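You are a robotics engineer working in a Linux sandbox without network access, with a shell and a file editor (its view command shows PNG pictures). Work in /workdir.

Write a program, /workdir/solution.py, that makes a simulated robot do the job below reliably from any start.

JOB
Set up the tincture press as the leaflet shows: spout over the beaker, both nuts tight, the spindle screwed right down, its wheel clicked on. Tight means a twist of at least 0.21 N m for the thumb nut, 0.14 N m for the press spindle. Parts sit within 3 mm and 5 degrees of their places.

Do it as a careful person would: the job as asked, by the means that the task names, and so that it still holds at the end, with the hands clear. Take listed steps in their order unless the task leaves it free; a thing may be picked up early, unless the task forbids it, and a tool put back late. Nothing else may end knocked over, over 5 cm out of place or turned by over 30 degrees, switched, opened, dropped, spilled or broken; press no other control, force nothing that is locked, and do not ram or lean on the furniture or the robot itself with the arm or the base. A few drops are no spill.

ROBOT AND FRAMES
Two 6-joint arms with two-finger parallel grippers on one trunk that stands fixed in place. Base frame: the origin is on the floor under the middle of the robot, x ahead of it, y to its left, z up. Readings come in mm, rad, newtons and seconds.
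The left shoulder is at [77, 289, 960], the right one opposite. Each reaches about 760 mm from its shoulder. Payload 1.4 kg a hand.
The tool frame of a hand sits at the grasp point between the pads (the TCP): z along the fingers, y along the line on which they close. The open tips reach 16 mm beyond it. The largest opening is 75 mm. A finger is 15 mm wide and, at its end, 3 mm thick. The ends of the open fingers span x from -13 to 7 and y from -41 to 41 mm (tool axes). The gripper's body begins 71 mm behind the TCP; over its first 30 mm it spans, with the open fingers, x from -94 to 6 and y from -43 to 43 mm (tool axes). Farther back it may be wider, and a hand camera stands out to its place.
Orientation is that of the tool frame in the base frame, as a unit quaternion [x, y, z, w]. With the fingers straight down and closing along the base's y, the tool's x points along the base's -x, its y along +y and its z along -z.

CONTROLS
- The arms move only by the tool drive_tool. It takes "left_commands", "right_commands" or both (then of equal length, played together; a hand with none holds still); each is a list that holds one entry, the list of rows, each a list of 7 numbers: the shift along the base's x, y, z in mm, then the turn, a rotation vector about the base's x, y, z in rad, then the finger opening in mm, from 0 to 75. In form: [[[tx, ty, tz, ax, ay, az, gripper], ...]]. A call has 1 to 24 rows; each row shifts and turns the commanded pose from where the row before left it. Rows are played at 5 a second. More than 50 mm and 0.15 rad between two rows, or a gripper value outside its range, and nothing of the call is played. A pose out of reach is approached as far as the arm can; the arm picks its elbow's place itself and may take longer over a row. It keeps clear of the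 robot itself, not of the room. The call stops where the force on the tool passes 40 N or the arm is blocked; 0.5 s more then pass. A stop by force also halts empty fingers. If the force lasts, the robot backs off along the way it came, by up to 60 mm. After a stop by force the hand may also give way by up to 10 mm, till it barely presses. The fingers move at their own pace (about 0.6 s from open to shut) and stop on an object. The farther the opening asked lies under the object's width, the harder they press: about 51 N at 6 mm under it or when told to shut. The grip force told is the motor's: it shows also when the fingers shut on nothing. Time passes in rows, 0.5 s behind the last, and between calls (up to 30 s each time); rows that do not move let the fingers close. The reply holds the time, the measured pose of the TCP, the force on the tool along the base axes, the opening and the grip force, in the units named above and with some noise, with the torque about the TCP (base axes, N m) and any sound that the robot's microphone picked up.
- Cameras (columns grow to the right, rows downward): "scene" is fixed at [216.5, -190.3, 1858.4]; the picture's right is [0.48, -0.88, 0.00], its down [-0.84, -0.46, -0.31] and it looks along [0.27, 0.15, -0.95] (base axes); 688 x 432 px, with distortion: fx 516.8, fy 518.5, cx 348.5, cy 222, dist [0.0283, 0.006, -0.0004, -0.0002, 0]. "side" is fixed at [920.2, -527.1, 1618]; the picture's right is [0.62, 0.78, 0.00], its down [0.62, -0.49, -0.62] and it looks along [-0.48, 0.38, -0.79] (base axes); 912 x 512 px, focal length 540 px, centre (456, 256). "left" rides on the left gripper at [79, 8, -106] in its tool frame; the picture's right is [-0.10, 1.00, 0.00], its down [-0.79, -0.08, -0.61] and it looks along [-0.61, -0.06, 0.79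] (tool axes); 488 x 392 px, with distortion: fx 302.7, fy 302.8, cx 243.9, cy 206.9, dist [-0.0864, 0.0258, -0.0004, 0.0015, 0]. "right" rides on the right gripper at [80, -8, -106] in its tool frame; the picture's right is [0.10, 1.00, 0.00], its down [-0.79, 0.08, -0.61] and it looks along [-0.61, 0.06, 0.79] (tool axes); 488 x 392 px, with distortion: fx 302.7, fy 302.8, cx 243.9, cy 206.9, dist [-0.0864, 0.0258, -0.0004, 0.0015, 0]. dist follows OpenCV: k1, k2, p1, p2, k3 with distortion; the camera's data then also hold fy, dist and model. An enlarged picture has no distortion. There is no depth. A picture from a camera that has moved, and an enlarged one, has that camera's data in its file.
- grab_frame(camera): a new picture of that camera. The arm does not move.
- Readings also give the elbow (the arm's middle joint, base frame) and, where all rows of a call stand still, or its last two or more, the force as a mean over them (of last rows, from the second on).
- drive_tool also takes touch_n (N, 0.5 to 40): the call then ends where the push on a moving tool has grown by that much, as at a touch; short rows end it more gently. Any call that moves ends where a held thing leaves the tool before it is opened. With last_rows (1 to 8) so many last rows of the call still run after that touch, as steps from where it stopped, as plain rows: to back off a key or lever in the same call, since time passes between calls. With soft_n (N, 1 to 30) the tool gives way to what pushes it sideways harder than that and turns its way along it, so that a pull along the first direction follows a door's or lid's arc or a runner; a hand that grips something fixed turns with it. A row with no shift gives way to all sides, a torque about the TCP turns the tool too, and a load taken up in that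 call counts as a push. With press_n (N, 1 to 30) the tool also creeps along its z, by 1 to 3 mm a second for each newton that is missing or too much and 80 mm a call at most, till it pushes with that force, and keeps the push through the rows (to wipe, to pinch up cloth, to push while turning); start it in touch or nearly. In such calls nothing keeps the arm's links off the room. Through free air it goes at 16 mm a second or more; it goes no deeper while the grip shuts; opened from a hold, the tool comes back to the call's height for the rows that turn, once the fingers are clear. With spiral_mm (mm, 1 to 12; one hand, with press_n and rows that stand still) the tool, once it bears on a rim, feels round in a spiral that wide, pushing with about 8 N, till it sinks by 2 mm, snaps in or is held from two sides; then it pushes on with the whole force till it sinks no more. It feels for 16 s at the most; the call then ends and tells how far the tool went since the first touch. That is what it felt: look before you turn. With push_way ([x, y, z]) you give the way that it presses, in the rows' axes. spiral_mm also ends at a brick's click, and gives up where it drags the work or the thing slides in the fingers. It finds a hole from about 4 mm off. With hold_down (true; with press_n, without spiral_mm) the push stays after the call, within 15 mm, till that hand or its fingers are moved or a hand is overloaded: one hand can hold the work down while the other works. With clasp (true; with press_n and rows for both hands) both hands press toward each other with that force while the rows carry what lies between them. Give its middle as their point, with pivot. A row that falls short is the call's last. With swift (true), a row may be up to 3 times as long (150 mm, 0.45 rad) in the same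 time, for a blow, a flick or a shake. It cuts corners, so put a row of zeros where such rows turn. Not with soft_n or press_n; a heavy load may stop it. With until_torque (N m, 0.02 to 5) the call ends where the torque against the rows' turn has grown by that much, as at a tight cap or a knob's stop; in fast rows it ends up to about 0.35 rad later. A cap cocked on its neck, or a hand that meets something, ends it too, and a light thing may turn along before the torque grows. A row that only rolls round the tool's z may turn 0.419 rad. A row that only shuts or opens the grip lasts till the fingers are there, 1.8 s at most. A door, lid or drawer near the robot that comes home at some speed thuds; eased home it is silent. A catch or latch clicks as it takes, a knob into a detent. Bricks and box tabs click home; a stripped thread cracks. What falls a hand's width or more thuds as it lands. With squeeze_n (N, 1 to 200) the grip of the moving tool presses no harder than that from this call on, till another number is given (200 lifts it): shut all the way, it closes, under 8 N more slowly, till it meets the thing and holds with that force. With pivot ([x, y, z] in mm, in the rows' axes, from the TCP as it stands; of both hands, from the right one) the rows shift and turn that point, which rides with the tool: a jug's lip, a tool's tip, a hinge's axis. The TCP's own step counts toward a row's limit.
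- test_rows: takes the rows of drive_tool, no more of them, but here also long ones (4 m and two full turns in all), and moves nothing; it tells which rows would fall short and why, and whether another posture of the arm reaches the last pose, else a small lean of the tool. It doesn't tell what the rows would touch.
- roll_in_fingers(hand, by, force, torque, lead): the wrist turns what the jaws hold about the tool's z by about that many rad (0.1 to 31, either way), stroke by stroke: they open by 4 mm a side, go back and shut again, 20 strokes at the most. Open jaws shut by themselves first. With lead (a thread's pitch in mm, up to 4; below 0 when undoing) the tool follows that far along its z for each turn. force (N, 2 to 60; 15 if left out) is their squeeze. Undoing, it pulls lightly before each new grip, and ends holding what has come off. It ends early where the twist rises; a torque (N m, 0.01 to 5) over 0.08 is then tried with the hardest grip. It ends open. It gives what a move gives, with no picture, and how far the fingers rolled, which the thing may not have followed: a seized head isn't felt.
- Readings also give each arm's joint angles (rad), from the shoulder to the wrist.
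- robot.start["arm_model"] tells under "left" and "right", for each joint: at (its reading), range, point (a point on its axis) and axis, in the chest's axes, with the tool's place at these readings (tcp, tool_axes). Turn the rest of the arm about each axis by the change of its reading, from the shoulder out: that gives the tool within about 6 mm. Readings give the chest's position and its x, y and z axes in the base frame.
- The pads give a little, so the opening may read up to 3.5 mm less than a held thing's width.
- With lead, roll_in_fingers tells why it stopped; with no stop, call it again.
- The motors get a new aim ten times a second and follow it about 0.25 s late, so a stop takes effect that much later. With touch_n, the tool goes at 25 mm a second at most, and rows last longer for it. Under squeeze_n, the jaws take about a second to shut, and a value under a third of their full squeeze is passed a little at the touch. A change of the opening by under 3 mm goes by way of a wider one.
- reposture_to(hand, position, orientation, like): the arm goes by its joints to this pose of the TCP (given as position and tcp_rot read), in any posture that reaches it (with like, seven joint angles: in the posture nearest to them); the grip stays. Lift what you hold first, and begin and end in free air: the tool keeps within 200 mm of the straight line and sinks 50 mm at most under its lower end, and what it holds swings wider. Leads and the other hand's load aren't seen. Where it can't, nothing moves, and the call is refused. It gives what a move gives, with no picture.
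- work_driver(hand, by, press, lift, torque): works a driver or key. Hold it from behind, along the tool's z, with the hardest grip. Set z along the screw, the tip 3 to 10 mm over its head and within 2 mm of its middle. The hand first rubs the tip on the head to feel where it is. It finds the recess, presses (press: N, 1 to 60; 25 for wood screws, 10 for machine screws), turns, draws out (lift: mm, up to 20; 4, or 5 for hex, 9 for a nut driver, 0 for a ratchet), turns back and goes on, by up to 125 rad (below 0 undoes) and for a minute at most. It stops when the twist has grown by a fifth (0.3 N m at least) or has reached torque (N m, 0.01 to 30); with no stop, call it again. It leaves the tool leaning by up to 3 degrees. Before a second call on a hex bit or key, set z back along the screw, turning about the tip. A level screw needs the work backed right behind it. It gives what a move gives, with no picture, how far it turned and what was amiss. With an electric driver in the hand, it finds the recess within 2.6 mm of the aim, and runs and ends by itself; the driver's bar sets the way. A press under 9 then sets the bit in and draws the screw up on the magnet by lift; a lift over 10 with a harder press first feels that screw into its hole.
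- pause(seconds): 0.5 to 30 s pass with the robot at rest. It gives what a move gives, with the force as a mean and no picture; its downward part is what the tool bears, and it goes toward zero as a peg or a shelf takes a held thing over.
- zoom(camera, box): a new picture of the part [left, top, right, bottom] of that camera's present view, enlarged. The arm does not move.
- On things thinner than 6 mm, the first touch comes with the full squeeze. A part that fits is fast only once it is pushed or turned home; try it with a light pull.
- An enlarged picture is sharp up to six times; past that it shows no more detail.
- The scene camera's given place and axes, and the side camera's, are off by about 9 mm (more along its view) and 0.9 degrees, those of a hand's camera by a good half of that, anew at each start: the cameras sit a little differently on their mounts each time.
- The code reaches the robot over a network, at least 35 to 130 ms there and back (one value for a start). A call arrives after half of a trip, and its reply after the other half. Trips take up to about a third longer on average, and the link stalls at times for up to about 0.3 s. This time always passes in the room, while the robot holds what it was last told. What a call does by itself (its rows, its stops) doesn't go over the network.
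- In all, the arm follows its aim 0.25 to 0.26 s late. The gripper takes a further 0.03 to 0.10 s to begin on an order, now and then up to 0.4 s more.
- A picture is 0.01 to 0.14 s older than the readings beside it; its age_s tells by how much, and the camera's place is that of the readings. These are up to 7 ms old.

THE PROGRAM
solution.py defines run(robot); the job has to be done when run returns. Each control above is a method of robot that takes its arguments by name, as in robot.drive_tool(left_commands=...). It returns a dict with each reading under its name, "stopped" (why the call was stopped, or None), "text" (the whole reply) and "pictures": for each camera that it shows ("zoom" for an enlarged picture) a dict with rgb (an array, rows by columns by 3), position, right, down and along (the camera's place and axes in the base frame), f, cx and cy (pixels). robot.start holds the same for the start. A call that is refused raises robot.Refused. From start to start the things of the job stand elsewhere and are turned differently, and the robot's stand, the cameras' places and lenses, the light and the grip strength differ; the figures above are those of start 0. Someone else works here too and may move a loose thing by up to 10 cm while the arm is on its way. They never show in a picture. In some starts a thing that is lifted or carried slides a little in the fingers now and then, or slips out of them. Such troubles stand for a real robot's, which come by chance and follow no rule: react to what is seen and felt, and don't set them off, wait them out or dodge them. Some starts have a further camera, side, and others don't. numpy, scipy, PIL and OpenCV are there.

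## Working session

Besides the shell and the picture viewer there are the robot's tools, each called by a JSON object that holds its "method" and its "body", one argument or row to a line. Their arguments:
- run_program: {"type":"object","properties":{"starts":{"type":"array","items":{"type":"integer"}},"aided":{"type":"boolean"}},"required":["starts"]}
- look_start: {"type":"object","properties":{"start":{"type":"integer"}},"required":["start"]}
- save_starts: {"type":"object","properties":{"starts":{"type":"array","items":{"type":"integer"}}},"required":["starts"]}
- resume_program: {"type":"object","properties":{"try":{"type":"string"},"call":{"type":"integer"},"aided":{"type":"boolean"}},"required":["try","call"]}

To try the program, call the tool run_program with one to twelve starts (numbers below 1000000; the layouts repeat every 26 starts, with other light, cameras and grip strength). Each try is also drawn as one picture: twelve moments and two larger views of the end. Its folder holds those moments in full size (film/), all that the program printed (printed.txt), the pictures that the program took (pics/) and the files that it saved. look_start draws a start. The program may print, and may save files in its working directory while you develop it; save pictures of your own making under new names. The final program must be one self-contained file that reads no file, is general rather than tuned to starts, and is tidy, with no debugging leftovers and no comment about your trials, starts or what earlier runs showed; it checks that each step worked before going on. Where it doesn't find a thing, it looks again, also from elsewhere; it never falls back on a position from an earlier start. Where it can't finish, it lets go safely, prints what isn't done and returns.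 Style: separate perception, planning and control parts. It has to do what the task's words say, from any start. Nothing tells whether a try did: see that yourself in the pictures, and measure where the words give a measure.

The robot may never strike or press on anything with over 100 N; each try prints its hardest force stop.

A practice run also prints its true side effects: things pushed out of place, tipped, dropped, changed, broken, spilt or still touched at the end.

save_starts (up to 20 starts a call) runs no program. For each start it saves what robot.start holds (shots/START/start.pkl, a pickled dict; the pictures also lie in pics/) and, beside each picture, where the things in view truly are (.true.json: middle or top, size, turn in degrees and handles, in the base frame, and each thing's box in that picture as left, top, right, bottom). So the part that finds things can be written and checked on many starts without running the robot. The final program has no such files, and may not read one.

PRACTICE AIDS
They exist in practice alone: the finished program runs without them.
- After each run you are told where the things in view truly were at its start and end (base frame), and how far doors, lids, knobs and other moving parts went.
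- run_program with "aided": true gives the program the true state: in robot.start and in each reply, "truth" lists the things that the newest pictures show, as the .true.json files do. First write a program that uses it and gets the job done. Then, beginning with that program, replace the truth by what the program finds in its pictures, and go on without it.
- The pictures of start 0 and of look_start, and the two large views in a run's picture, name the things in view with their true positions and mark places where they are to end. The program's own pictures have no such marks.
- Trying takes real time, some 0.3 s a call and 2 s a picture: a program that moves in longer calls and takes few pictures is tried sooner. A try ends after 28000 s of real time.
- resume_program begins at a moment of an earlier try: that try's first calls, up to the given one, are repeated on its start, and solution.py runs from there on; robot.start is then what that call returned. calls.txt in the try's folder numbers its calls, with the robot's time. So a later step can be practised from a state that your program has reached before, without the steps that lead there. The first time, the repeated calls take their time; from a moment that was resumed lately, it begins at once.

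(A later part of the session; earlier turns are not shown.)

```bash
cd /workdir; cat src/20_vision.py src/30_survey.py
```

```text
# ======================================================================================
# Perception: pictures and outline fitting
# ======================================================================================

DIRECTIONS = 8


def given_camera_pose(data):
    u, _, vt = np.linalg.svd(np.c_[data['right'], data['down'], data['along']])
    pose = shift(*data['position'])
    pose[:3, :3] = u @ vt
    return pose


class Picture:
    """An undistorted picture with the pose of its camera; a hand's picture also knows the fingers."""

    def __init__(self, rgb, focal, centre, pose, mount=None, opening=0.0):
        self.rgb, self.focal, self.centre, self.pose = rgb, focal, np.array(centre) - 0.5, pose
        self.mount, self.opening = mount, opening
        self.size = np.array(rgb.shape[1::-1])
        self.blank = np.zeros(rgb.shape[:2], bool)

    @cached_property
    def halved(self):
        half = Picture(cv2.resize(self.rgb, None, fx=0.5, fy=0.5, interpolation=cv2.INTER_AREA), self.focal / 2,
                       (self.centre + 0.5) / 2, self.pose, self.mount, self.opening)
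        half.blank = self.blank[::2, ::2][:half.size[1], :half.size[0]]
        return half

    def move_camera(self, move):
        self.pose = self.halved.pose = move @ self.pose

    def blank_out(self, points):
        """Leaves the hull of the points out of account."""
        if ((points - self.eye) @ self.pose[:3, 2]).min() > 20:
            hull = cv2.convexHull(self.pixels(points).clip(-1e4, 1e4).astype(np.int32))
            self.blank = cv2.fillConvexPoly(self.blank.astype(np.uint8), hull, 1) > 0

    def sees(self, thing):
        """Whether nearly all of the thing lies in the picture and outside its blanks."""
        pixels = self.pixels(apply(thing.pose, thing.shape.skin))
        x, y = pixels[self.shows(pixels)].astype(int).T
        return (~self.blank[y, x]).sum() > 0.85 * len(pixels)

    @property
    def eye(self):
        return self.pose[:3, 3]

    def pixels(self, points):
        local = (points - self.eye) @ self.pose[:3, :3]
        return local[..., :2] / np.maximum(local[..., 2:], 1.0) * self.focal + self.centre

    def shows(self, pixels, border=4):
        return ((pixels > border) & (pixels < self.size - 1 - border)).all(-1)

    def on_level(self, pixels, height):
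        """Where the rays through the pixels meet a level plane."""
        flat = (np.asarray(pixels, float) - self.centre) / self.focal
        rays = np.concatenate([flat, np.ones_like(flat[..., :1])], -1) @ self.pose[:3, :3].T
        return self.eye + rays * (height - self.eye[2]) / rays[..., 2:]

    def scale(self, point):
        """Pixels for each mm at a point."""
        return self.focal / max((point - self.eye) @ self.pose[:3, 2], 30.0)

    @cached_property
    def gradients(self):
        """Products (xx, xy, yy) of the colour gradients, in units of a just noticeable edge."""
        image = cv2.GaussianBlur(self.rgb.astype(np.float32), (0, 0), 0.8)
        gx, gy = cv2.Sobel(image, -1, 1, 0, scale=1 / 8), cv2.Sobel(image, -1, 0, 1, scale=1 / 8)
        level = cv2.GaussianBlur(image.mean(2), (0, 0), 6) + 8
        products = np.dstack([(gx * gx).sum(2), (gx * gy).sum(2), (gy * gy).sum(2)]) / level[..., None]
        products[self.blank] = 0
        grain = np.median((products[::4, ::4, 0] + products[::4, ::4, 2])[~self.blank[::4, ::4]])
        return products / np.float32(0.12 + 4 * grain)

    @cached_property
    def edge_maps(self):
        """For each direction of the normal, how well each pixel lies on such an edge (0 to 1)."""
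        xx, xy, yy = cv2.split(self.gradients)
        maps = []
        for angle in np.arange(DIRECTIONS) * np.pi / DIRECTIONS:
            c, s = np.float32(np.cos(angle)), np.float32(np.sin(angle))
            across = c * c * xx + 2 * c * s * xy + s * s * yy
            maps.append(cv2.GaussianBlur(across / (across + 1.5) * (across / (xx + yy + 1e-4)) ** 3, (0, 0), 1.2))
        return maps

    def nearest_edges(self, pixels, normals, width):
        """For each point, the distance along its normal to the best edge nearby, and that edge's weight."""
        steps = np.arange(-int(2.5 * width) - 2, int(2.5 * width) + 3, dtype=np.float32)
        where = (pixels[:, None] + steps[:, None] * normals[:, None]).astype(np.float32)
        xx, xy, yy = cv2.split(cv2.remap(self.gradients, where[..., 0], where[..., 1], cv2.INTER_LINEAR))
        c, s = normals[:, :1], normals[:, 1:]
        across = np.maximum(c * c * xx + 2 * c * s * xy + s * s * yy, 0)
        strength = np.sqrt(across)
        before, here, after = strength[:, :-2], strength[:, 1:-1], strength[:, 2:]
        peak = (here >= before) & (here > after)
        offset = steps[1:-1] + peak * 0.5 * (before - after) / np.minimum(before - 2 * here + after, -1e-6)
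        quality = (across / (across + 1) * (across / (xx + yy + 1e-4)) ** 3)[:, 1:-1]
        weight = peak * quality * np.exp(-0.5 * (offset / width) ** 2)
        best = np.arange(len(pixels)), weight.argmax(1)
        return offset[best], weight[best]


def visible_edges(picture, things, hiders=(), spacing=5.0):
    """Points and directions of those edges of the things that the picture can show."""
    points, tangents = [], []
    for thing in things:
        step = 1.5 ** round(np.log(spacing / picture.scale(place(thing.pose))) / np.log(1.5))
        p, t = thing.shape.outline(place(inverse(thing.pose), picture.eye), step)
        points.append(apply(thing.pose, p))
        tangents.append(t @ thing.pose[:3, :3].T)
    points, tangents = np.vstack(points), np.vstack(tangents)
    seen = picture.shows(picture.pixels(points))
    for thing in (*things, *hiders):
        back = inverse(thing.pose)
        seen[seen] = ~thing.shape.hides(apply(back, points[seen]), place(back, picture.eye))
    if picture.mount is not None:
        to_tool = picture.mount @ inverse(picture.pose)
        seen &= ~behind_fingers(apply(to_tool, points), picture.mount[:3, 3], picture.opening)
    return points[seen], tangents[seen]


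def edge_normals(picture, points, tangents):
    pixels = picture.pixels(points)
    along = picture.pixels(points + 0.1 * tangents) - pixels
    return pixels, along[:, ::-1] * [1, -1] / (norm(along, axis=1, keepdims=True) + 1e-12)


def moved(things, move):
    return [Thing(thing.kind, move @ thing.pose) for thing in things]


def fit(pictures, things, frame, doubt, hiders=(), widths=(6, 4, 2.5, 1.5, 1.2)):
    """The rigid motion that lays the things' edges on those of the pictures, and how well they lie (0 to 1).

    things may also hold a list for each picture. doubt holds the expected size of the three turns
    and three shifts, in the axes of frame.
    """
    prior = np.diag(1 / np.array(doubt, float) ** 2)
    groups = things if isinstance(things[0], list) else [things] * len(pictures)
    change, to_frame, score = np.eye(4), inverse(frame), 0.0
    for width in widths:
        start = frame @ change @ to_frame
        edges = [(picture, *visible_edges(picture, moved(group, start), hiders))
                 for picture, group in zip(pictures, groups)]
        edges = [entry for entry in edges if len(entry[1]) >= 8]
        if not edges:
            return np.eye(4), 0.0
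        for _ in range(3):
            since = frame @ change @ to_frame @ inverse(start)
            matrix, vector, weights = prior.copy(), -prior @ as_vector(change), []
            for picture, points, tangents in edges:
                points = apply(since, points)
                pixels, normals = edge_normals(picture, points, tangents @ since[:3, :3].T)
                offset, weight = picture.nearest_edges(pixels, normals, width)
                slope = np.c_[normals * picture.focal, -((pixels - picture.centre) * normals).sum(1)]
                slope /= ((points - picture.eye) @ picture.pose[:3, 2])[:, None]
                slope = slope @ (to_frame @ picture.pose)[:3, :3].T
                jacobian = np.c_[np.cross(apply(to_frame, points), slope), slope]
                trust = weight / (2 * width) ** 2
                matrix += jacobian.T @ (jacobian * trust[:, None])
                vector += jacobian.T @ (trust * offset)
                weights.append(weight)
            change = motion(np.linalg.solve(matrix, vector)) @ change
            score = float(np.concatenate(weights).mean())
    return frame @ change @ to_frame, score


def slide_search(picture, things, reach, hiders=(), level=True):
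    """The shift (level, or across the view), up to reach mm, under which the edges match best, and that match."""
    points, tangents = visible_edges(picture, things, hiders)
    if len(points) < 8:
        return np.eye(4), 0.0
    middle = points.mean(0)
    span = int(reach * picture.scale(middle)) + 1
    pixels, normals = edge_normals(picture, points, tangents)
    pixels = np.round(pixels).astype(int)
    turns = np.round(np.arctan2(normals[:, 1], normals[:, 0]) / np.pi * DIRECTIONS).astype(int) % DIRECTIONS
    low, high = pixels.min(0) - span, pixels.max(0) + span + 1
    start, stop = np.maximum(low, 0), np.minimum(high, picture.size)
    window = np.zeros((DIRECTIONS, *(high - low)[::-1]), np.float32)
    for k, edge_map in enumerate(picture.edge_maps):
        window[k, start[1] - low[1]:stop[1] - low[1], start[0] - low[0]:stop[0] - low[0]] = \
            edge_map[start[1]:stop[1], start[0]:stop[0]]
    total = np.zeros((2 * span + 1, 2 * span + 1), np.float32)
    for (x, y), k in zip(pixels - low - span, turns):
        total += window[k, y:y + 2 * span + 1, x:x + 2 * span + 1]
    y, x = np.unravel_index(total.argmax(), total.shape)
    if level:
        offset = picture.on_level(picture.pixels(middle) + [x - span, y - span], middle[2]) - middle
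    else:
        offset = picture.pose[:3, :2] @ [x - span, y - span] / picture.scale(middle)
    return shift(*offset), float(total.max()) / len(points)


def refine(picture, thing, doubt=(0.005, 0.005, 0.1, 5, 5, 2), hiders=(), widths=(4, 2.5, 1.5, 1.2)):
    """(score, thing) after fitting it to the picture."""
    move, score = fit([picture], [thing], shift(*thing.middle), doubt, hiders, widths)
    return score, Thing(thing.kind, move @ thing.pose)


def slid(picture, thing, reach, hiders=(), level=True):
    """(score, thing) after the shift that matches best."""
    move, score = slide_search(picture, [thing], reach, hiders, level)
    return score, Thing(thing.kind, move @ thing.pose)


def best_of(found):
    return max(found, key=lambda entry: entry[0])


def best_turn(picture, part, hiders):
    """The part, turned about the vertical so that the most of its edges are met; in doubt it is turned least."""
    middle, found = place(part.pose) if part.kind == 'pan' else part.middle, []
    for turn in np.radians(np.arange(-16, 17, 4) if part.kind in ('bar', *REVERSIBLE) else np.arange(-180, 180, 4)):
        score, thing = slid(picture, Thing(part.kind, turned_about(middle, turn * UP) @ part.pose), 6, hiders)
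        evidence = (score - 0.1) * len(visible_edges(picture, [thing], hiders)[0])
        found.append((evidence * (1 - 0.03 * min(abs(turn), 1)), thing))
    return best_of(found)[1]


def locate(picture, part, things, reach):
    """(score, thing) of a loose part within reach of its supposed place among the things."""
    hiders = [thing for thing in things if thing.kind != 'board' and norm(thing.middle - part.middle) < 300]
    sight = (part.middle - picture.eye) / norm(part.middle - picture.eye)
    if sight[2] > -0.55:
        return locate_by_size(picture, part, hiders, reach, sight * [1, 1, 0])
    part = best_of(slid(picture, look, reach, hiders) for look in part.looks)[1]
    if not part.shape.symmetric or abs(part.pose[2, 2]) < 0.7:
        part = best_of(slid(picture, look, 3, hiders) for look in best_turn(picture, part, hiders).looks)[1]
    guesses = [rest(part, things, tipping=False)]
    if part.kind == 'nut' and abs(part.pose[2, 2]) > 0.7:
        guesses.append(rest(reversed_part(part), things, tipping=False))
    for x, y in ((0, 0), (5, 0), (-5, 0), (0, 5), (0, -5), (9, 0), (-9, 0), (0, 9), (0, -9)):
        pose = rest(Thing(part.kind, shift(x, y) @ part.pose), things)
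        if all(norm(as_vector(inverse(other) @ pose) / [0.1, 0.1, 0.1, 99, 99, 4]) > 1 for other in guesses):
            guesses.append(pose)
    found = []
    for pose in guesses:
        thing = slid(picture, Thing(part.kind, pose), 12, hiders)[1]
        score, thing = refine(picture, thing, (0.04, 0.04, 0.1, 4, 4, 2), hiders, (6, 4, 2.5, 1.5, 1.2))
        seen, whole = (len(visible_edges(picture, [thing], others)[0]) for others in (hiders, ()))
        unrest = norm(as_vector(inverse(thing.pose) @ rest(thing, things)) / [0.3, 0.3, 99, 99, 99, 8])
        unlikely = 0.04 * min(unrest, 1) + 0.07 * (thing.pose[2, 2] < -0.7)
        found.append((score * np.sqrt(seen / max(whole, 1)) - unlikely, thing))
    return best_of(found)


def locate_by_size(picture, part, hiders, reach, away):
    """(score, thing) of a loose part in a flat view, where only its size tells how far away it is."""
    found = []
    for depth, look in itertools.product(range(-24, 25, 8), part.looks):
        guess = slid(picture, Thing(part.kind, shift(*depth * away) @ look.pose), reach, hiders, level=False)[1]
        score, thing = refine(picture, guess, (0.04, 0.04, 0.1, 4, 4, 2), hiders, (6, 4, 2.5, 1.5, 1.2))
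        found.append((score - 0.002 * norm((thing.middle - part.middle) * [1, 1, 3]), thing))
    return best_of(found)


def locate_placed(picture, part, hiders, reach=8):
    """(score, thing) of a part that sits on the press, perhaps somewhat askew."""
    looks = part.looks
    if part.kind == 'pan':
        looks = [Thing(part.kind, part.pose @ turn) for turn in spin('z', np.linspace(-0.18, 0.18, 7))]
    guesses = [part] + [slid(picture, look, reach, hiders, level=False)[1] for look in looks]
    found = [refine(picture, guess, (0.04, 0.04, 0.06, 1.5, 1.5, 2.5), hiders, (6, 4, 2.5, 1.5, 1.2))
             for guess in guesses]
    return best_of(found) if best_of(found)[0] > found[0][0] + 0.03 else found[0]


def locate_held(picture, part, tool, hiders=(), loose=False):
    """Pose of a part between the fingers, and how well it fits; a loose one may have swung far round the pads."""
    pads = tool @ shift(z=8)
    best = part.pose, 0.0
    for swing, look in [(None, part), *itertools.product((0.0, -0.2, 0.2, -0.45, 0.45) if loose else (0.0,), part.looks)]:
        guess = pads @ spin('y', swing or 0.0) @ inverse(pads) @ look.pose
        if swing is not None:
            guess = slide_search(picture, [Thing(part.kind, guess)], 7, hiders, level=False)[0] @ guess
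        move, score = fit([picture], [Thing(part.kind, guess)], pads, (0.03, 0.06, 0.03, 2, 1.5, 2), hiders)
        if score > best[1] + (0.08 if swing else 0.01):
            best = move @ guess, score
    return best


def measure_mount(pictures, openings):
    """The camera's true pose in the tool frame from pictures of its fingers (posed in tool axes), and the match."""
    mount, mirror = pictures[0].pose, np.diag([1.0, -1.0, 1.0, 1.0])
    fingers = [[Thing('finger', side @ shift(y=opening / 2)) for side in (np.eye(4), mirror)] for opening in openings]
    move, score = fit(pictures, fingers, mount, [0.007] * 3 + [3, 3, 8], widths=(25, 18, 12, 8, 5, 3, 2, 1.5))
    return inverse(move) @ mount, score


# ======================================================================================
# Perception: finding things in a view of the whole table
# ======================================================================================

TOP_VIEW_SCALE = 1.4


def top_view(tiles, pose, area):
    """Joins enlarged pictures of a camera at pose into one that looks straight down on the points of area."""
    down = shift(*place(pose)) @ spin('z', -np.pi / 2) @ spin('x', np.pi)
    focal = TOP_VIEW_SCALE * (place(pose)[2] - TABLE)
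    pixels = Picture(np.zeros((1, 1, 3)), focal, (0.5, 0.5), down).pixels(area)
    centre, size = -pixels.min(0), tuple(int(v) // 2 * 2 for v in np.ptp(pixels, axis=0))
    total, weight = np.zeros((*size[::-1], 3), np.float32), np.zeros(size[::-1], np.float32)
    for tile in tiles:
        lens = np.array([[tile['f'], 0, tile['cx'] - 0.5], [0, tile['f'], tile['cy'] - 0.5], [0, 0, 1]])
        warp = np.array([[focal, 0, centre[0]], [0, focal, centre[1]], [0, 0, 1]]) @ (inverse(down) @ pose)[:3, :3]
        warp = warp @ inverse(lens)
        rows, columns = (np.minimum(np.arange(n), np.arange(n)[::-1]).clip(0, 20) for n in tile['rgb'].shape[:2])
        share = cv2.warpPerspective(np.outer(rows, columns).astype(np.float32), warp, size) + 1e-5
        total += share[..., None] * cv2.warpPerspective(tile['rgb'], warp, size, flags=cv2.INTER_CUBIC,
                                                        borderMode=cv2.BORDER_REPLICATE)
        weight += share
    picture = Picture((total / weight[..., None]).astype(np.uint8), focal, centre + 0.5, down)
    picture.blank = cv2.dilate((weight < 0.5).astype(np.uint8), np.ones((7, 7))) > 0
    return picture


def grid(frame, low, high, step):
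    """Points on the table, about step apart, that fill a rectangle given in a frame."""
    x, y = (np.linspace(a, b, 2 * int(np.ceil((b - a) / step)) + 1)[1::2] for a, b in zip(low, high))
    return apply(frame, [(a, b, 0) for a in x for b in y])


def candidates(picture, kind, turns, spots, reach, count):
    """The best matches, at different places, of a thing in any of the turns within reach of any of the spots."""
    found = [slid(picture.halved, Thing(kind, shift(*spot) @ turn), reach) for spot in spots for turn in turns]
    best = []
    for _, thing in sorted(found, key=lambda entry: -entry[0]):
        if len(best) < count and all(norm(thing.middle - other.middle) > 15 for other in best):
            best.append(thing)
    return best


def best_match(picture, kind, turns, spots, reach, tilt=0.005):
    """(score, thing) of the one large thing of a kind."""
    return best_of(refine(picture, thing, (tilt, tilt, 0.1, 8, 8, 8), widths=(8, 6, 4, 2.5, 1.5, 1.2))
                   for thing in candidates(picture, kind, turns, spots, reach, 4))


def find_base(picture):
    """The base, and the motion of the camera under which it stands level on the table."""
    score, base = best_match(picture, 'base', yaws(60), grid(shift(z=TABLE), (100, -550), (750, 550), 130), 65, 0.015)
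    if score < 0.45:
        raise Setback('the base is not in sight')
    move = turned_about(picture.eye, np.cross(base.pose[:3, 2], UP))
    move = shift(z=TABLE - place(move @ base.pose)[2]) @ move
    return Thing('base', on_table(*place(move @ base.pose)[:2], heading(base.pose))), move


FIXTURES = [[('ring', 75, -95)], [('block', 65, 110), ('pin', -85, 110), ('pin', -30, 110)]]
BOARD_DISTANCE = 630.0


def find_boards(picture, base):
    """The two boards, which lie side by side with the base between them, and what is fixed on them."""
    score, first = best_match(picture, 'board', yaws(90, np.pi), grid(shift(z=TABLE), (50, -650), (700, 750), 350), 175)
    beyond = first.pose @ shift(np.sign(place(inverse(first.pose) @ base.pose)[0]) * BOARD_DISTANCE)
    turns = spin('z', heading(first.pose) + np.radians(np.arange(-16, 17, 2)))
    other_score, second = best_match(picture, 'board', turns, [place(beyond)], 90)
    if score < 0.45 or other_score < 0.25:
        raise Setback('the boards are not in sight')
    poses = [on_table(*board.middle[:2], heading(board.pose)) for board in (first, second)]
    poses = [pose @ spin('z', np.pi * (pose[:3, 1] @ place(base.pose) < 0)) for pose in poses]
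    choices = [[Thing(kind, pose @ shift(x, y, 8)) for pose, group in zip(order, FIXTURES) for kind, x, y in group]
               for order in (poses, poses[::-1])]
    fixtures = max(choices, key=lambda things: sum(refine(picture, thing, widths=(2, 1.5))[0] for thing in things))
    return [Thing('board', pose) for pose in poses] + fixtures


def workplace(things):
    """A frame on the table in the middle between the boards; its y points away from the robot."""
    a, b = (thing.pose for thing in things if thing.kind == 'board')
    along = (place(a) - place(b)) * np.sign((place(a) - place(b)) @ a[:3, 0])
    return on_table(*(place(a) + place(b))[:2] / 2, np.arctan2(along[1], along[0]))


def find_leaflet(picture, frame):
    turns = spin('z', heading(frame) + np.radians(np.arange(-21, 22, 3)))
    return best_match(picture, 'leaflet', turns, grid(frame, (-180, 200), (180, 480), 40), 20)


def without(picture, things):
    """The picture with the edges of known things, and all of the leaflet's sheet, left blank."""
    blank = picture.blank.astype(np.uint8)
    for x, y in np.round(picture.pixels(visible_edges(picture, things, spacing=2.0)[0])).astype(int):
        cv2.circle(blank, (int(x), int(y)), 3, 1, -1)
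    copy = Picture(picture.rgb, picture.focal, picture.centre + 0.5, picture.pose)
    copy.blank = blank > 0
    for thing in things:
        if thing.kind == 'leaflet':
            copy.blank_out(apply(thing.pose, thing.shape.skin))
    return copy


def colour(picture, thing):
    """Logarithms of red over green, of blue over green and of green within a thing's outline, glare left out."""
    corners = cv2.convexHull(picture.pixels(apply(thing.pose, thing.shape.skin)).astype(np.float32))[:, 0]
    where = corners.mean(0) + np.linspace(0.1, 0.9, 24)[:, None, None] * (corners - corners.mean(0))
    x, y = np.round(where[picture.shows(where)]).astype(int).T
    pixels = picture.rgb[y, x][~picture.blank[y, x]]
    red, green, blue = np.log(pixels[pixels[:, 1] < 240] + 12.0).T
    return np.median([red - green, blue - green, green], axis=1) if len(green) > max(12, len(pixels) / 2) else None


# Each part's colour as it differs from that of the boards, and how far it varies.
COLOURS = {'beaker': ((-0.06, 0.16, -0.5), (0.05, 0.07, 0.35)), 'strainer': ((-0.07, 0.21, -1.0), (0.06, 0.09, 0.45)),
           'pan': ((-0.11, 0.27, 0.0), (0.06, 0.09, 0.5)), 'basket': ((0.02, 0.07, -1.3), (0.07, 0.11, 0.6)),
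           'pouch': ((-0.09, 0.0, 0.25), (0.05, 0.11, 0.25)), 'ram': ((0.15, -0.29, -0.27), (0.06, 0.08, 0.22)),
           'sleeve': ((0.06, 0.12, -1.5), (0.11, 0.13, 0.3)), 'bar': ((-0.33, 0.0, -0.9), (0.11, 0.08, 0.3)),
           'nut': ((0.17, -0.7, -0.3), (0.13, 0.33, 0.5)), 'spindle': ((-0.03, 0.17, -0.35), (0.06, 0.08, 0.35)),
           'wheel': ((1.0, 0.03, -1.25), (0.2, 0.12, 0.35))}
SURE, LIKELY = 0.58, 0.45


def likeness(picture, part, things):
    """What a part's colour adds to the score of its edges."""
    boards = [colour(picture, thing) for thing in things if thing.kind == 'board']
    seen, boards = colour(picture, part), [board for board in boards if board is not None]
    if seen is None or not boards:
        return -0.05
    usual, scatter = COLOURS[part.kind]
    misfit = (((seen - np.mean(boards, 0) - usual) / scatter) ** 2).sum()
    return -np.clip(0.025 * (misfit - 3), 0, 0.45)


def part_candidates(picture, bare, kind, angle, things, area):
    """(score, thing) for the likeliest places in an area of a part that rests at a lean; bare lacks known edges."""
    round_in_plan = SHAPES[kind].symmetric and abs(np.sin(angle)) < 0.1
    turns = (SHAPES[kind].looks[::2] if round_in_plan else yaws(48, np.pi) if kind == 'bar'
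             else yaws(8 if kind == 'pan' else 24))
    turns = shift(z=4) @ resting_poses(kind, angle, turns)
    step = 80 if round_in_plan else 170
    spots = grid(*area, step)
    spots = spots[picture.shows(picture.pixels(spots), -step * picture.scale(spots.mean(0)) / 2)]
    found = []
    for thing in candidates(bare, kind, turns, spots, step / 2 + 3, 12):
        if likeness(picture, thing, things) > -0.3 and not any(overlap(thing, other) for other in things):
            score, thing = locate(picture, thing, things, 4)
            found.append((score + likeness(picture, thing, things), thing))
    return found


def overlap(a, b):
    """Whether two things as found would fill the same room."""
    if 'board' in (a.kind, b.kind) or norm(a.middle - b.middle) > a.shape.radius + b.shape.radius:
        return False
    hulls = [cv2.convexHull(apply(thing.pose, thing.shape.skin)[:, :2].astype(np.float32)) for thing in (a, b)]
    if 'base' in (a.kind, b.kind) or 'leaflet' in (a.kind, b.kind):
        part, large = (a, b) if a.shape.radius < b.shape.radius else (b, a)
        return np.median(large.shape.distance(apply(inverse(large.pose) @ part.pose, part.shape.skin))) < 0
    return cv2.intersectConvexConvex(*hulls)[0] > 0.3 * min(cv2.contourArea(hull) for hull in hulls)


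def find_parts(picture, kinds, things, area, plausible):
    """Looks for loose parts of these kinds among the known things; those that don't stand upright come second."""
    found, rivals, missing = [], [], list(kinds)
    for upright, least in ((True, SURE), (False, LIKELY)):
        bare = without(picture, things + found)
        for kind in dict.fromkeys(missing):
            for angle in np.radians(RESTS[kind][:1] if upright else RESTS[kind]):
                handicap = 0.07 * (angle > 0)
                rivals += [(score - handicap, thing)
                           for score, thing in part_candidates(picture, bare, kind, angle, things + found, area)
                           if plausible(thing)]
        for score, thing in sorted(rivals, key=lambda entry: -entry[0]):
            if score > least and thing.kind in missing and not any(overlap(thing, other) for other in things + found):
                thing.score = score #DBG
                found.append(thing)
                missing.remove(thing.kind)
    D.rivals = rivals #DBG
    return found


def refind(picture, group, reach, turn):
    """The level motion, up to reach mm and about turn rad, that a rigid group of things has made, and its score."""
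    middle = group[0].middle
    guesses = []
    for angle in np.arange(-turn, turn + 0.01, 0.1):
        move = turned_about(middle, angle * UP)
        slide, score = slide_search(picture.halved, moved(group, move), reach)
        guesses.append((score, slide @ move))
    move = best_of(guesses)[1]
    more, score = fit([picture], moved(group, move), shift(*place(move, middle)), (0.001, 0.001, 0.1, 8, 8, 0.5),
                      widths=(8, 6, 4, 2.5, 1.5, 1.2))
    return more @ move, score


def align_camera(picture, things):
    """The motion of a picture's camera under which it sees the known things where they are."""
    move = slide_search(picture.halved, things, 35)[0]
    more = fit([picture], moved(things, move), picture.pose, [0.015] * 3 + [9] * 3, widths=(10, 8, 6, 4, 2.5, 1.5))[0]
    return inverse(more @ move)
```

```bash
cd /workdir; cat src/40_kin.py; sed -n 1,300p src/50_plan.py
```

```text
# ======================================================================================
# Planning: the arm's model and its calibration
# ======================================================================================

JOINT_RANGE = np.array([[-2.583, -1.536, 0.035, -1.536, 0.035, -2.059], [3.019, 2.059, 3.054, 1.536, 3.107, 2.059]])
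UPPER_ARM, FOREARM_BACK, FOREARM, WRIST, HAND = 264.0, 60.0, 245.0, 74.0, (44.0, 0.0, 166.3)
SHOULDER_HEIGHT, WRIST_MOTOR = 960.0, (-70.0, 0.0, 0.0)

# What is calibrated: the joints' offsets, their sag for each N m and their play, the seat of the hand
# and that of the arm (each a turn and a shift), and the lengths of three links.
OFFSET, SAG, PLAY, FLANGE, ROOT, LENGTH = (slice(first, first + 6) for first in range(0, 36, 6))
USUAL_ERROR = np.r_[np.zeros(6), np.array([0, 0.8, 1.5, 6, 5, 0, 2.5, 0, 0, 0, 1, 1]) / 1000, np.zeros(15)]
ERROR_DOUBT = np.r_[0.02, 0.03, 0.03, 0.04, 0.06, 0.06, np.array([0, 1.5, 2, 4, 4, 0, 1, 0, 0, 0, 1, 1]) / 1000,
                    0.004, 0.004, 0, 1.5, 1.5, 2.5, 0.005, 0.012, 0, 5, 3, 2, 1.5, 1.5, 1.5]
FITTED = np.diag(ERROR_DOUBT)[ERROR_DOUBT > 0]


class ArmModel:
    """Kinematics of one arm with a given error, and the place of the camera on its hand."""

    def __init__(self, side, error, mount=None):
        self.side, self.error, self.mount = side, error, mount
        self.sign = 1 if side == 'right' else -1
        self.root = shift(60, -300 * self.sign, SHOULDER_HEIGHT) @ motion(error[ROOT])
        self.flange = spin('x', -self.sign * np.pi / 2) @ shift(*HAND) @ motion(error[FLANGE])
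        self.upper_arm, self.forearm, self.wrist = error[LENGTH] + (UPPER_ARM, FOREARM, WRIST)

    def with_error(self, error):
        return ArmModel(self.side, error, self.mount)

    def links(self, q):
        """Frames at the shoulder, the elbow, the two wrist joints and the tool."""
        q = np.moveaxis(np.asarray(q), -1, 0)
        shoulder = self.root @ spin('z', self.sign * q[0]) @ shift(20) @ spin('y', q[1])
        elbow = shoulder @ shift(z=self.upper_arm) @ spin('y', q[2])
        pitch = elbow @ shift(-FOREARM_BACK, 0, self.forearm) @ spin('y', q[3])
        wrist = pitch @ shift(z=self.wrist) @ spin('x', self.sign * q[4])
        return shoulder, elbow, pitch, wrist, wrist @ spin('y', q[5]) @ self.flange

    def tool(self, q):
        return self.links(q)[-1]

    def jacobian(self, q):
        """The tool's turn and shift, in base axes, for each rad of each joint."""
        tool, others = self.tool(q), self.tool(q + 1e-4 * np.eye(6))
        turns = Rotation.from_matrix(others[:, :3, :3] @ tool[:3, :3].T).as_rotvec()
        return np.c_[turns, place(others) - place(tool)].T / 1e-4

    def joints(self, tool):
        """Joint angles for tool poses; not a number where the arm is too short."""
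        local = inverse(self.root) @ tool @ inverse(self.flange)
        x, y, z = np.moveaxis(local[..., :3, 3], -1, 0)
        azimuth = np.arctan2(y, x)
        local = spin('z', -azimuth) @ local
        roll_axis = local[..., :3, 1] * self.sign
        swing = np.arccos(np.clip(self.sign * roll_axis[..., 1], -1, 1))
        pitch = np.arctan2(roll_axis[..., 0], roll_axis[..., 2]) % (2 * np.pi)
        rest = spin('x', -self.sign * swing) @ spin('y', -pitch) @ local
        roll = np.arctan2(-rest[..., 2, 0], rest[..., 0, 0])
        out, up = np.hypot(x, y) - 20 - self.wrist * np.sin(pitch), z - self.wrist * np.cos(pitch)
        upper, lower = self.upper_arm, np.hypot(FOREARM_BACK, self.forearm)
        cosine = (out ** 2 + up ** 2 - upper ** 2 - lower ** 2) / (2 * upper * lower)
        bend = np.arccos(np.where(abs(cosine) < 1, cosine, np.nan))
        lift = np.arctan2(out, up) - np.arctan2(lower * np.sin(bend), upper + lower * cosine)
        elbow = bend + np.arctan2(FOREARM_BACK, self.forearm)
        return np.stack([self.sign * azimuth, lift, elbow, pitch - lift - elbow, swing, roll], -1)

    def room(self, q):
        """How far true joint angles, and their readings, are from the ranges' ends and from the stretched elbow."""
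        read = q - self.error[OFFSET]
        room = np.minimum(np.minimum(read, q) - JOINT_RANGE[0], JOINT_RANGE[1] - np.maximum(read, q))
        room[..., 2] = np.minimum(room[..., 2], (read[..., 2] - 0.45) / 2)
        room[..., 4] = (room[..., 4] - 0.3) / 2
        return np.nan_to_num(room, nan=-1.0).min(-1)

    def load(self, q):
        """Rough torque of the arm's weight on each joint, N m."""
        shoulder, elbow, pitch, wrist, tool = self.links(q)
        masses = ((1.2, (place(shoulder) + place(elbow)) / 2), (0.9, (place(elbow) + place(pitch)) / 2),
                  (0.45, place(wrist)), (0.8, place(tool, (-44, 0, -110))))
        axes = shoulder[..., :3, 1], elbow[..., :3, 1], pitch[..., :3, 1], self.sign * wrist[..., :3, 0]
        torque = np.zeros(np.shape(q))
        for k, (frame, axis) in enumerate(zip((shoulder, elbow, pitch, wrist), axes)):
            moment = sum(mass * (where - place(frame)) for mass, where in masses[k:])
            torque[..., k + 1] = (np.cross(moment, -9.81e-3 * UP) * axis).sum(-1)
        return torque

    def bias(self, load, slack):
        """True minus read joint angles; slack (-1 to 1) tells which way each joint last took up its play."""
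        return self.error[OFFSET] + self.error[SAG] * load - self.error[PLAY] * slack

    def balls(self, q):
        """Centres and radii of balls round the wrist and the forearm."""
        frames = self.links(q)
        elbow, pitch, wrist = (place(frame) for frame in frames[1:4])
        centres = [place(frames[3], WRIST_MOTOR), wrist, (wrist + pitch) / 2]
        centres += [pitch + (elbow - pitch) * share for share in (0, 0.25, 0.5, 0.75, 1)]
        return np.stack(centres, -2), np.full(len(centres), 48.0)

    def hulls(self, q, opening):
        """Sets of points whose hulls cover the arm and its hand."""
        shoulder, elbow, pitch, wrist, tool = self.links(q)
        joints = [place(self.root, (0, 0, -100)), *map(place, (shoulder, elbow, pitch, wrist)),
                  place(wrist, WRIST_MOTOR)]
        balls = np.split(hand_balls(opening), [len(FINGER), 2 * len(FINGER)])
        return ([ball_corners(pair, (55, 55)) for pair in zip(joints, joints[1:])]
                + [ball_corners(apply(tool, group[:, :3]), group[:, 3] + 2) for group in balls])


SIGHT_DOUBT = np.array([0.004, 0.004, 0.004, 1.0, 1.0, 1.0])
SIGHT_POINT = shift(0, 0, 70)


def sighting_errors(model, base, read, load, slack, base_in_camera):
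    """How far the base, as a camera saw it, lies from its supposed pose, in units of the usual scatter."""
    seen = model.tool(read + model.bias(load, slack)) @ model.mount @ base_in_camera
    return as_vector(inverse(base @ SIGHT_POINT) @ seen @ SIGHT_POINT) / SIGHT_DOUBT


def on_table(x, y, yaw):
    return shift(x, y, TABLE) @ spin('z', yaw)


def calibrate(models, sightings, stands):
    """Fits the arms' errors and the base's stands to all sightings of the base.

    A sighting is (side, number of the stand, read joints, load, slack, base in camera); stands holds the
    first guess (x, y, yaw) of each place where the base stood. Returns the new models and stands.
    """
    count = len(FITTED)
    guess, stand_doubt = np.array(stands), np.array([25.0, 25.0, 0.1])
    columns = {side: [np.array(column) for column in zip(*[s[1:] for s in sightings if s[0] == side])]
               for side in models}

    def unpack(x):
        errors = USUAL_ERROR + x[:2 * count].reshape(2, count) @ FITTED
        return ({side: models[side].with_error(error) for side, error in zip(models, errors)},
                guess + x[2 * count:].reshape(-1, 3) * stand_doubt)

    def residuals(x):
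        trials, places = unpack(x)
        rows = [x]
        for side, model in trials.items():
            if columns[side]:
                stand, *seen = columns[side]
                off = sighting_errors(model, on_table(*places[stand].T), *seen).ravel()
                rows.append(off / (1 + (off / 2) ** 2) ** 0.25)
        return np.concatenate(rows)

    start = [np.linalg.pinv(FITTED.T) @ (model.error - USUAL_ERROR) for model in models.values()]
    return unpack(least_squares(residuals, np.r_[np.ravel(start), np.zeros(guess.size)], method='lm', ftol=1e-3).x)


# ======================================================================================
# Planning: clearance, paths, grasps
# ======================================================================================

TRUNK = Thing('trunk', np.eye(4))
TRUNK_HULLS = [box_corners(*TRUNK.shape.boxes[0]), box_corners((-95, -35, 850), (-25, 35, 1520)),
               box_corners((-70, -75, 1440), (40, 75, 1520))]
FAR = 50.0


def clearance(things, centres, radii, floor_grace=0.0):
    """Least gap (FAR at most) between each set of balls and the things or the table."""
    radii = np.broadcast_to(radii, centres.shape[:-1])
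    gaps = centres[..., 2] - radii - TABLE + floor_grace
    for thing in things:
        near = norm(centres - thing.middle, axis=-1) < thing.shape.radius + radii + FAR
        if near.any():
            gap = thing.shape.distance(apply(inverse(thing.pose), centres[near])) - radii[near]
            gaps[near] = np.minimum(gaps[near], gap + floor_grace * (thing.kind == 'board'))
    return np.minimum(gaps.min(-1), FAR)


def arm_clearance(model, q, things, opening, load=None, floor_grace=0.0):
    """Clearance of the hand, the forearm and a load (a thing in tool axes) for an array of joint angles."""
    balls = hand_balls(opening)
    if load is not None:
        points = apply(load.pose, load.shape.creases(8.0)[0])
        balls = np.vstack([balls, np.c_[points, np.ones(len(points))]])
    centres, radii = model.balls(q)
    centres = np.concatenate([apply(model.tool(q), balls[:, :3]), centres], -2)
    return clearance(things, centres, np.r_[balls[:, 3], radii], floor_grace)


JOINT_SWEEP = np.array([450.0, 450.0, 350.0, 250.0, 200.0, 110.0])


def sweep(a, b):
    """A measure of the way between two postures, roughly in mm."""
    return norm((a - b) * JOINT_SWEEP, axis=-1)


def via_postures(model, start, goal):
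    """Postures over, between and behind two others, through which a path may lead."""
    vias = []
    for q in (start, (start + goal) / 2, goal):
        tool = model.tool(q)
        inward = (place(model.root) - place(tool)) * [1, 1, 0]
        for rise, pull in itertools.product((0, 30, 60, 110, 170, 240), (0, 50, 120)):
            vias.append(model.joints(shift(*(rise * UP + pull * inward / norm(inward))) @ tool))
        for rise, back in itertools.product((0, 40), (40, 90)):
            vias.append(model.joints(shift(z=rise) @ tool @ shift(z=-back)))
        for posture in ((-0.2, 1.7, 1.3), (0.1, 1.2, 1.2), (-0.5, 1.6, 1.3), (-0.2, 1.3, 1.0)):
            vias.append(np.r_[q[0], posture, np.pi / 2, q[5]])
    vias = np.array(vias)
    return vias[model.room(vias) > 0.03]


def plan_path(model, start, goal, gap_of, margin):
    """Joint angles to pass on the way to goal, so that gap_of stays over margin, or failing that over less."""
    ends = np.array([start, goal])
    end_places, end_gaps = place(model.tool(ends)), gap_of(ends)
    nodes = np.vstack([ends, via_postures(model, start, goal)])
    lengths = sweep(nodes[:, None], nodes) + 30

    @cache
    def kept(first, last):
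        """The margin that the straight way between two nodes keeps; near the two ends less is asked."""
        a, b = nodes[first], nodes[last]
        q = a + (b - a) * np.linspace(0, 1, 2 + int(sweep(a, b) / 14))[:, None]
        away = norm(place(model.tool(q))[:, None] - end_places, axis=-1)
        gaps = gap_of(q)
        return gaps[gaps < (end_gaps - 2 + 0.2 * np.maximum(away - 15, 0)).min(1)].min(initial=FAR)

    if kept(0, 1) >= margin:
        return [goal]
    node_gaps = gap_of(nodes)
    for least in (margin, margin * 0.6, 8.0, 4.0):
        usable = {1, *np.flatnonzero(node_gaps >= min(least, end_gaps.min() + 3))}
        queue, done = [(0.0, 0.0, 0, ())], set()
        while queue:
            _, length, node, route = heapq.heappop(queue)
            if node in done or (route and kept(route[-1], node) < least):
                continue
            if node == 1:
                return list(nodes[[*route[1:], 1]])
            done.add(node)
            for other in usable - done:
                total = length + lengths[node, other]
                heapq.heappush(queue, (total + lengths[other, 1] * (other != 1), total, other, (*route, node)))
    raise Setback('there is no free way for the arm')


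def view_postures(model, target, things, enough):
    """Free postures in which the hand's camera has a point in view; far ones only where near ones are not enough."""
    away, found = target - place(model.root), []
    for nearest, farthest, tilts in ((230, 380, (-0.2, 1.1)), (300, 480, (-0.5, 1.1)), (400, 600, (-0.7, 1.1))):
        low, high = (-1.5, -0.5, tilts[0], nearest), (1.5, 0.5, tilts[1], farthest)
        yaw, roll, tilt, distance = np.random.default_rng(0).uniform(low, high, (3000, 4)).T
        tools = spin('z', np.arctan2(-away[1], -away[0]) + yaw) @ spin('x', roll) @ spin('y', np.pi + tilt)
        tools[:, :3, 3] = target - place(tools @ model.mount @ shift(0, -0.3 * distance, distance))
        q = model.joints(tools)
        q = q[model.room(q) > 0.12][:300]
        found += list(q[arm_clearance(model, q, things, 75) >= FAR - 5] if len(q) else q)
        if len(found) >= enough:
            break
    return np.array(found)


def plan_view(models, target, things):
    """(side, posture) for the steepest look at a point on the table from not too near; or None."""
    views = [(side, q) for side, model in models.items() for q in view_postures(model, target, things, 0)]

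    def steepness(view):
        line = place(models[view[0]].tool(view[1]) @ models[view[0]].mount) - target
        return line[2] / norm(line) + norm(line) / 2000

    return max(views, key=steepness, default=None)


def plan_base_views(model, base, things, count):
    """Postures from which to look at the base, chosen so that they tell the most about the arm's errors."""
    q = view_postures(model, place(base @ SIGHT_POINT), things, 60)
    if not len(q):
        return []
    load, slack = model.load(q), np.random.default_rng(0).choice([-1.0, 1.0], q.shape)
    seen = q, load, slack, inverse(model.tool(q + model.bias(load, slack)) @ model.mount) @ base
    columns = [sighting_errors(model.with_error(model.error + 0.01 * step), base, *seen) for step in FITTED]
    columns += [sighting_errors(model, base @ step, *seen) for step in (shift(x=0.25), shift(y=0.25), spin('z', 0.001))]
    jacobians = np.stack(columns, -1) * 100
    gains = np.swapaxes(jacobians, 1, 2) @ jacobians
    known, chosen = np.eye(len(columns)), []
    for _ in range(min(count, len(q))):
        chosen.append(np.linalg.slogdet(known + gains)[1].argmax())
        known += gains[chosen[-1]]
    return list(q[chosen])


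class Grip:
    """A way to hold a part: the tool's poses in the part's frame (alike by symmetry), and the width held."""

    def __init__(self, tools, width, cost):
        self.tools, self.width, self.cost = tools, width, cost


def symmetries(kind):
    return yaws({'pan': 1, 'bar': 2, 'wheel': WHEEL_TIPS}.get(kind, 24))


def pinch(depth, tilt):
    """The tool over a frame whose y is the closing line, with the pads' middle at depth below it."""
    return shift(z=-depth) @ spin('y', np.pi + tilt) @ shift(0.42 * depth - 2, 0, depth - FINGERTIP)


# For round parts: width, upper end of the zone to be held, and depth of the pads' middle below that.
ROUND_GRIPS = {'beaker': (44, 42, 8), 'strainer': (47, 23, 4), 'basket': (58, 56, 8), 'pouch': (47, 44, 7),
               'ram': (21.6, 34, 8), 'sleeve': (19.8, 54, 9), 'nut': (29.6, 16, 5.5), 'spindle': (27.4, 56.8, 5.5),
               'wheel': (55.6, 27.5, 10)}
TILTS = 0, 12, 24, 34, 45, -15, -30
FAR_TILTS = TILTS + (-45, -58)
ALL_TILTS = FAR_TILTS + (55, 65, -70) + tuple(sign * tilt for tilt in range(80, 181, 14) for sign in (1, -1))


@cache
def grips(kind, tilts=TILTS):
    """The ways to hold a part that the hand's shape allows, with the hand at these tilts (degrees) to it."""
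    if kind in ROUND_GRIPS:
        width, top, depth = ROUND_GRIPS[kind]
        sites = [(shift(z=top), depth, width, 0.0)]
    elif kind == 'bar':
        sites = [(shift(z=BAR_TOP), 5.5, 30, 0.0), (shift(z=BAR_TOP), 3.5, 30, 5.0)]
    else:
        sites = [(shift(0, -56, 22.2) @ spin('z', turn), 6, 18.6, 0.0) for turn in (np.pi / 2, -np.pi / 2)]
        sites += [(spin('z', np.radians(where)) @ shift(0, 41.25, 23) @ spin('z', turn), 5, 1.5, 2.0)
                  for where in (-105, -90, -75, -15, 0, 15, 75, 90, 105) for turn in (0, np.pi)]
    found = []
    for (site, depth, width, cost), tilt in itertools.product(sites, np.radians(tilts)):
        tool = site @ pinch(depth - 1.3 * (width < 5 and tilt < -0.3), tilt)
        balls = hand_balls(width + 10)
        if (SHAPES[kind].distance(apply(tool, balls[:, :3])) - balls[:, 3]).min() > 1:
            found.append(Grip(symmetries(kind) @ tool, width, cost))
    if kind == 'bar' and tilts != TILTS:
        found += [Grip(symmetries(kind) @ bush_pinch(turn, tilt), 26, 8.0)
                  for turn in np.radians((60, 90, 120)) for tilt in np.radians((-20, -35, -48))]
    return found


def bush_pinch(turn, tilt):
    """The tool with the front corners of its fingertips down on the bar, on either side of the bush."""
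    return shift(z=BAR_TOP + 1) @ spin('z', turn) @ spin('y', np.pi + tilt) @ shift(-4.5, 0, 0.5 - FINGERTIP)


# With its elbow bent less than this, the arm is stiff and clumsy.
SUPPLE_ELBOW = 1.0


def stance_costs(model, tools, things, opening, backs, strict=True):
    """Cost of bringing the tool to each pose along a straight way (infinite where it can't be done).

    backs holds the shift from each pose to the beginning of its way. A strict plan keeps some room
    in hand for what is measured later.
    """
    backs = np.broadcast_to(backs, tools[:, :3, 3].shape)
    q = model.joints(np.stack([shift(*(backs * part).T) @ tools for part in (0, 0.25, 0.55, 1)], 1))
    room = model.room(q).min(1)
    costs = np.full(len(tools), np.inf)
    ok = room > (0.05 if strict else 0.015)
    if ok.any():
        gap = arm_clearance(model, q[ok], things, opening, floor_grace=4.0).min(1)
        elbow, swing, roll = q[ok, 0][:, [2, 4, 5]].T
        posture = (25 * np.maximum(0.2 - room[ok], 0) + 8 * np.maximum(SUPPLE_ELBOW - elbow, 0)
                   + 0.3 * roll ** 2 + (swing - np.pi / 2) ** 2)
        costs[ok] = np.where(gap > (1.5 if strict else -1), posture + 30 / np.maximum(gap, 1), np.inf)
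    return costs


class Pick:
    """A grasp on a part where it stands: the tool in the part's frame, the way back from it, the opening."""

    def __init__(self, grip, tool, back, opening, cost):
        self.grip, self.tool, self.back, self.opening, self.cost = grip, tool, back, opening, cost


def best_pick(model, part, grip, things, near=None):
    """The cheapest way to take the part with this grip, if possible turned like the tool pose near; or None."""
    tools, best = part.pose @ grip.tools, None
    detours = 0.0 if near is None else 12 * norm(as_vector(inverse(near) @ tools)[:, :3], axis=1)
    upward, axial = np.tile(UP, (len(tools), 1)), -tools[:, :3, 2]
    for way, way_cost in ((upward, 0.0), (axial, 0.5)):
        backs = way * 45 / np.maximum(way[:, 2:], 0.6)
        for spare, spare_cost in ((18, 0.0), (9, 4.0)):
            opening = min(grip.width + spare, 75.0)
            costs = stance_costs(model, tools, things, opening, backs, near is None) + way_cost + spare_cost + detours
            k = costs.argmin()
            if costs[k] < (best.cost if best else np.inf):
                best = Pick(grip, grip.tools[k], backs[k], opening, costs[k])
            if best and best.cost < way_cost + 6:
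                return best
    return best


RELEASE_SPARE = 9.0


def best_put(model, kind, tool_in_part, width, goal, rise, things, strict=True):
    """The cheapest of the part's like poses at goal, reached from rise mm above: (cost, pose)."""
    poses = goal @ symmetries(kind)
    costs = stance_costs(model, poses @ tool_in_part, things, min(width + RELEASE_SPARE, 75), rise * UP, strict)
    return costs.min(), poses[costs.argmin()]


def best_stroke(model, tool_in_part, width, goal, rise, things, strict):
    """The longest clockwise turn that the hand can give a part at goal: (pose at its beginning, angle)."""
    step = 2 * np.pi / 48
    poses = goal @ spin('z', -step * np.arange(48))
    free = stance_costs(model, poses @ tool_in_part, things, min(width + RELEASE_SPARE, 75), rise * UP, strict) < np.inf
    free &= model.joints(poses @ tool_in_part)[:, 2] > SUPPLE_ELBOW - (0.1 if strict else 0.3)
    lengths = [np.argmin(np.r_[np.roll(free, -first), False]) for first in range(48)]
    first, length = int(np.argmax(lengths)), max(lengths) - 1
    spare = max(0, length - 24) // 2
    return poses[(first + spare) % 48], max(0, min(length, 24)) * step


class Step:
    """One part's place on the base, and how it gets there.

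    entry: how far above its seat the part meets what it goes into; release: how far above its seat
    it is let go; torque and pitch: what makes it tight and its thread, if it is screwed.
    """

    def __init__(self, name, kind, seat, entry, release=0.0, torque=0.0, pitch=0.0):
        self.name, self.kind, self.seat = name, kind, shift(*seat)
        self.entry, self.release, self.torque, self.pitch = entry, release, torque, pitch


STEPS = [Step('beaker in its ring', 'beaker', (0, RING_Y, BEAKER_SEAT), 3.5),
         Step('strainer on the beaker', 'strainer', (0, RING_Y, 41.4), 14.6),
         Step('pan on the pedestal', 'pan', (0, POST_Y, PAN_SEAT), 5),
         Step('basket in the pan', 'basket', (0, POST_Y, 80), 7.2),
         Step('pouch in the basket', 'pouch', (0, POST_Y, 80), 56, release=35),
         Step('ram on the pouch', 'ram', (0, POST_Y, 124), 12),
         Step('first sleeve on its post', 'sleeve', (POST_X, POST_Y, SHOULDER), POST_TOP - SHOULDER),
         Step('second sleeve on its post', 'sleeve', (-POST_X, POST_Y, SHOULDER), POST_TOP - SHOULDER),
         Step('bar on the posts', 'bar', (0, POST_Y, BAR_SEAT), POST_TOP - BAR_SEAT),
         Step('first nut tight', 'nut', (POST_X, POST_Y, BAR_SEAT + BAR_TOP), 11.4, torque=0.21, pitch=1.5),
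         Step('second nut tight', 'nut', (-POST_X, POST_Y, BAR_SEAT + BAR_TOP), 11.4, torque=0.21, pitch=1.5),
         Step('spindle screwed down', 'spindle', (0, POST_Y, 158), 24.8, torque=0.14, pitch=4.0),
         Step('wheel clicked on', 'wheel', (0, POST_Y, 214.8), 10.2)]
HOVER = 12.0


def put_at(model, step, seat, tool_in_part, width, things, strict=True):
    """How the hand can do a step with this hold on the part: (cost, pose of the seated part, stroke's angle)."""
    goal, rise = shift(z=step.release) @ seat, step.entry - step.release + HOVER
    if step.torque:
        pose, stroke = best_stroke(model, tool_in_part, width, goal, rise, things, True)
        if stroke < 1.5 and not strict:
            pose, stroke = best_stroke(model, tool_in_part, width, goal, rise, things, False)
        return (20 / stroke if stroke > (1.2 if strict else 0.8) else np.inf), pose, stroke
    cost, pose = best_put(model, step.kind, tool_in_part, width, goal, rise, things, strict)
    return cost, shift(z=-step.release) @ pose, 0.0
```

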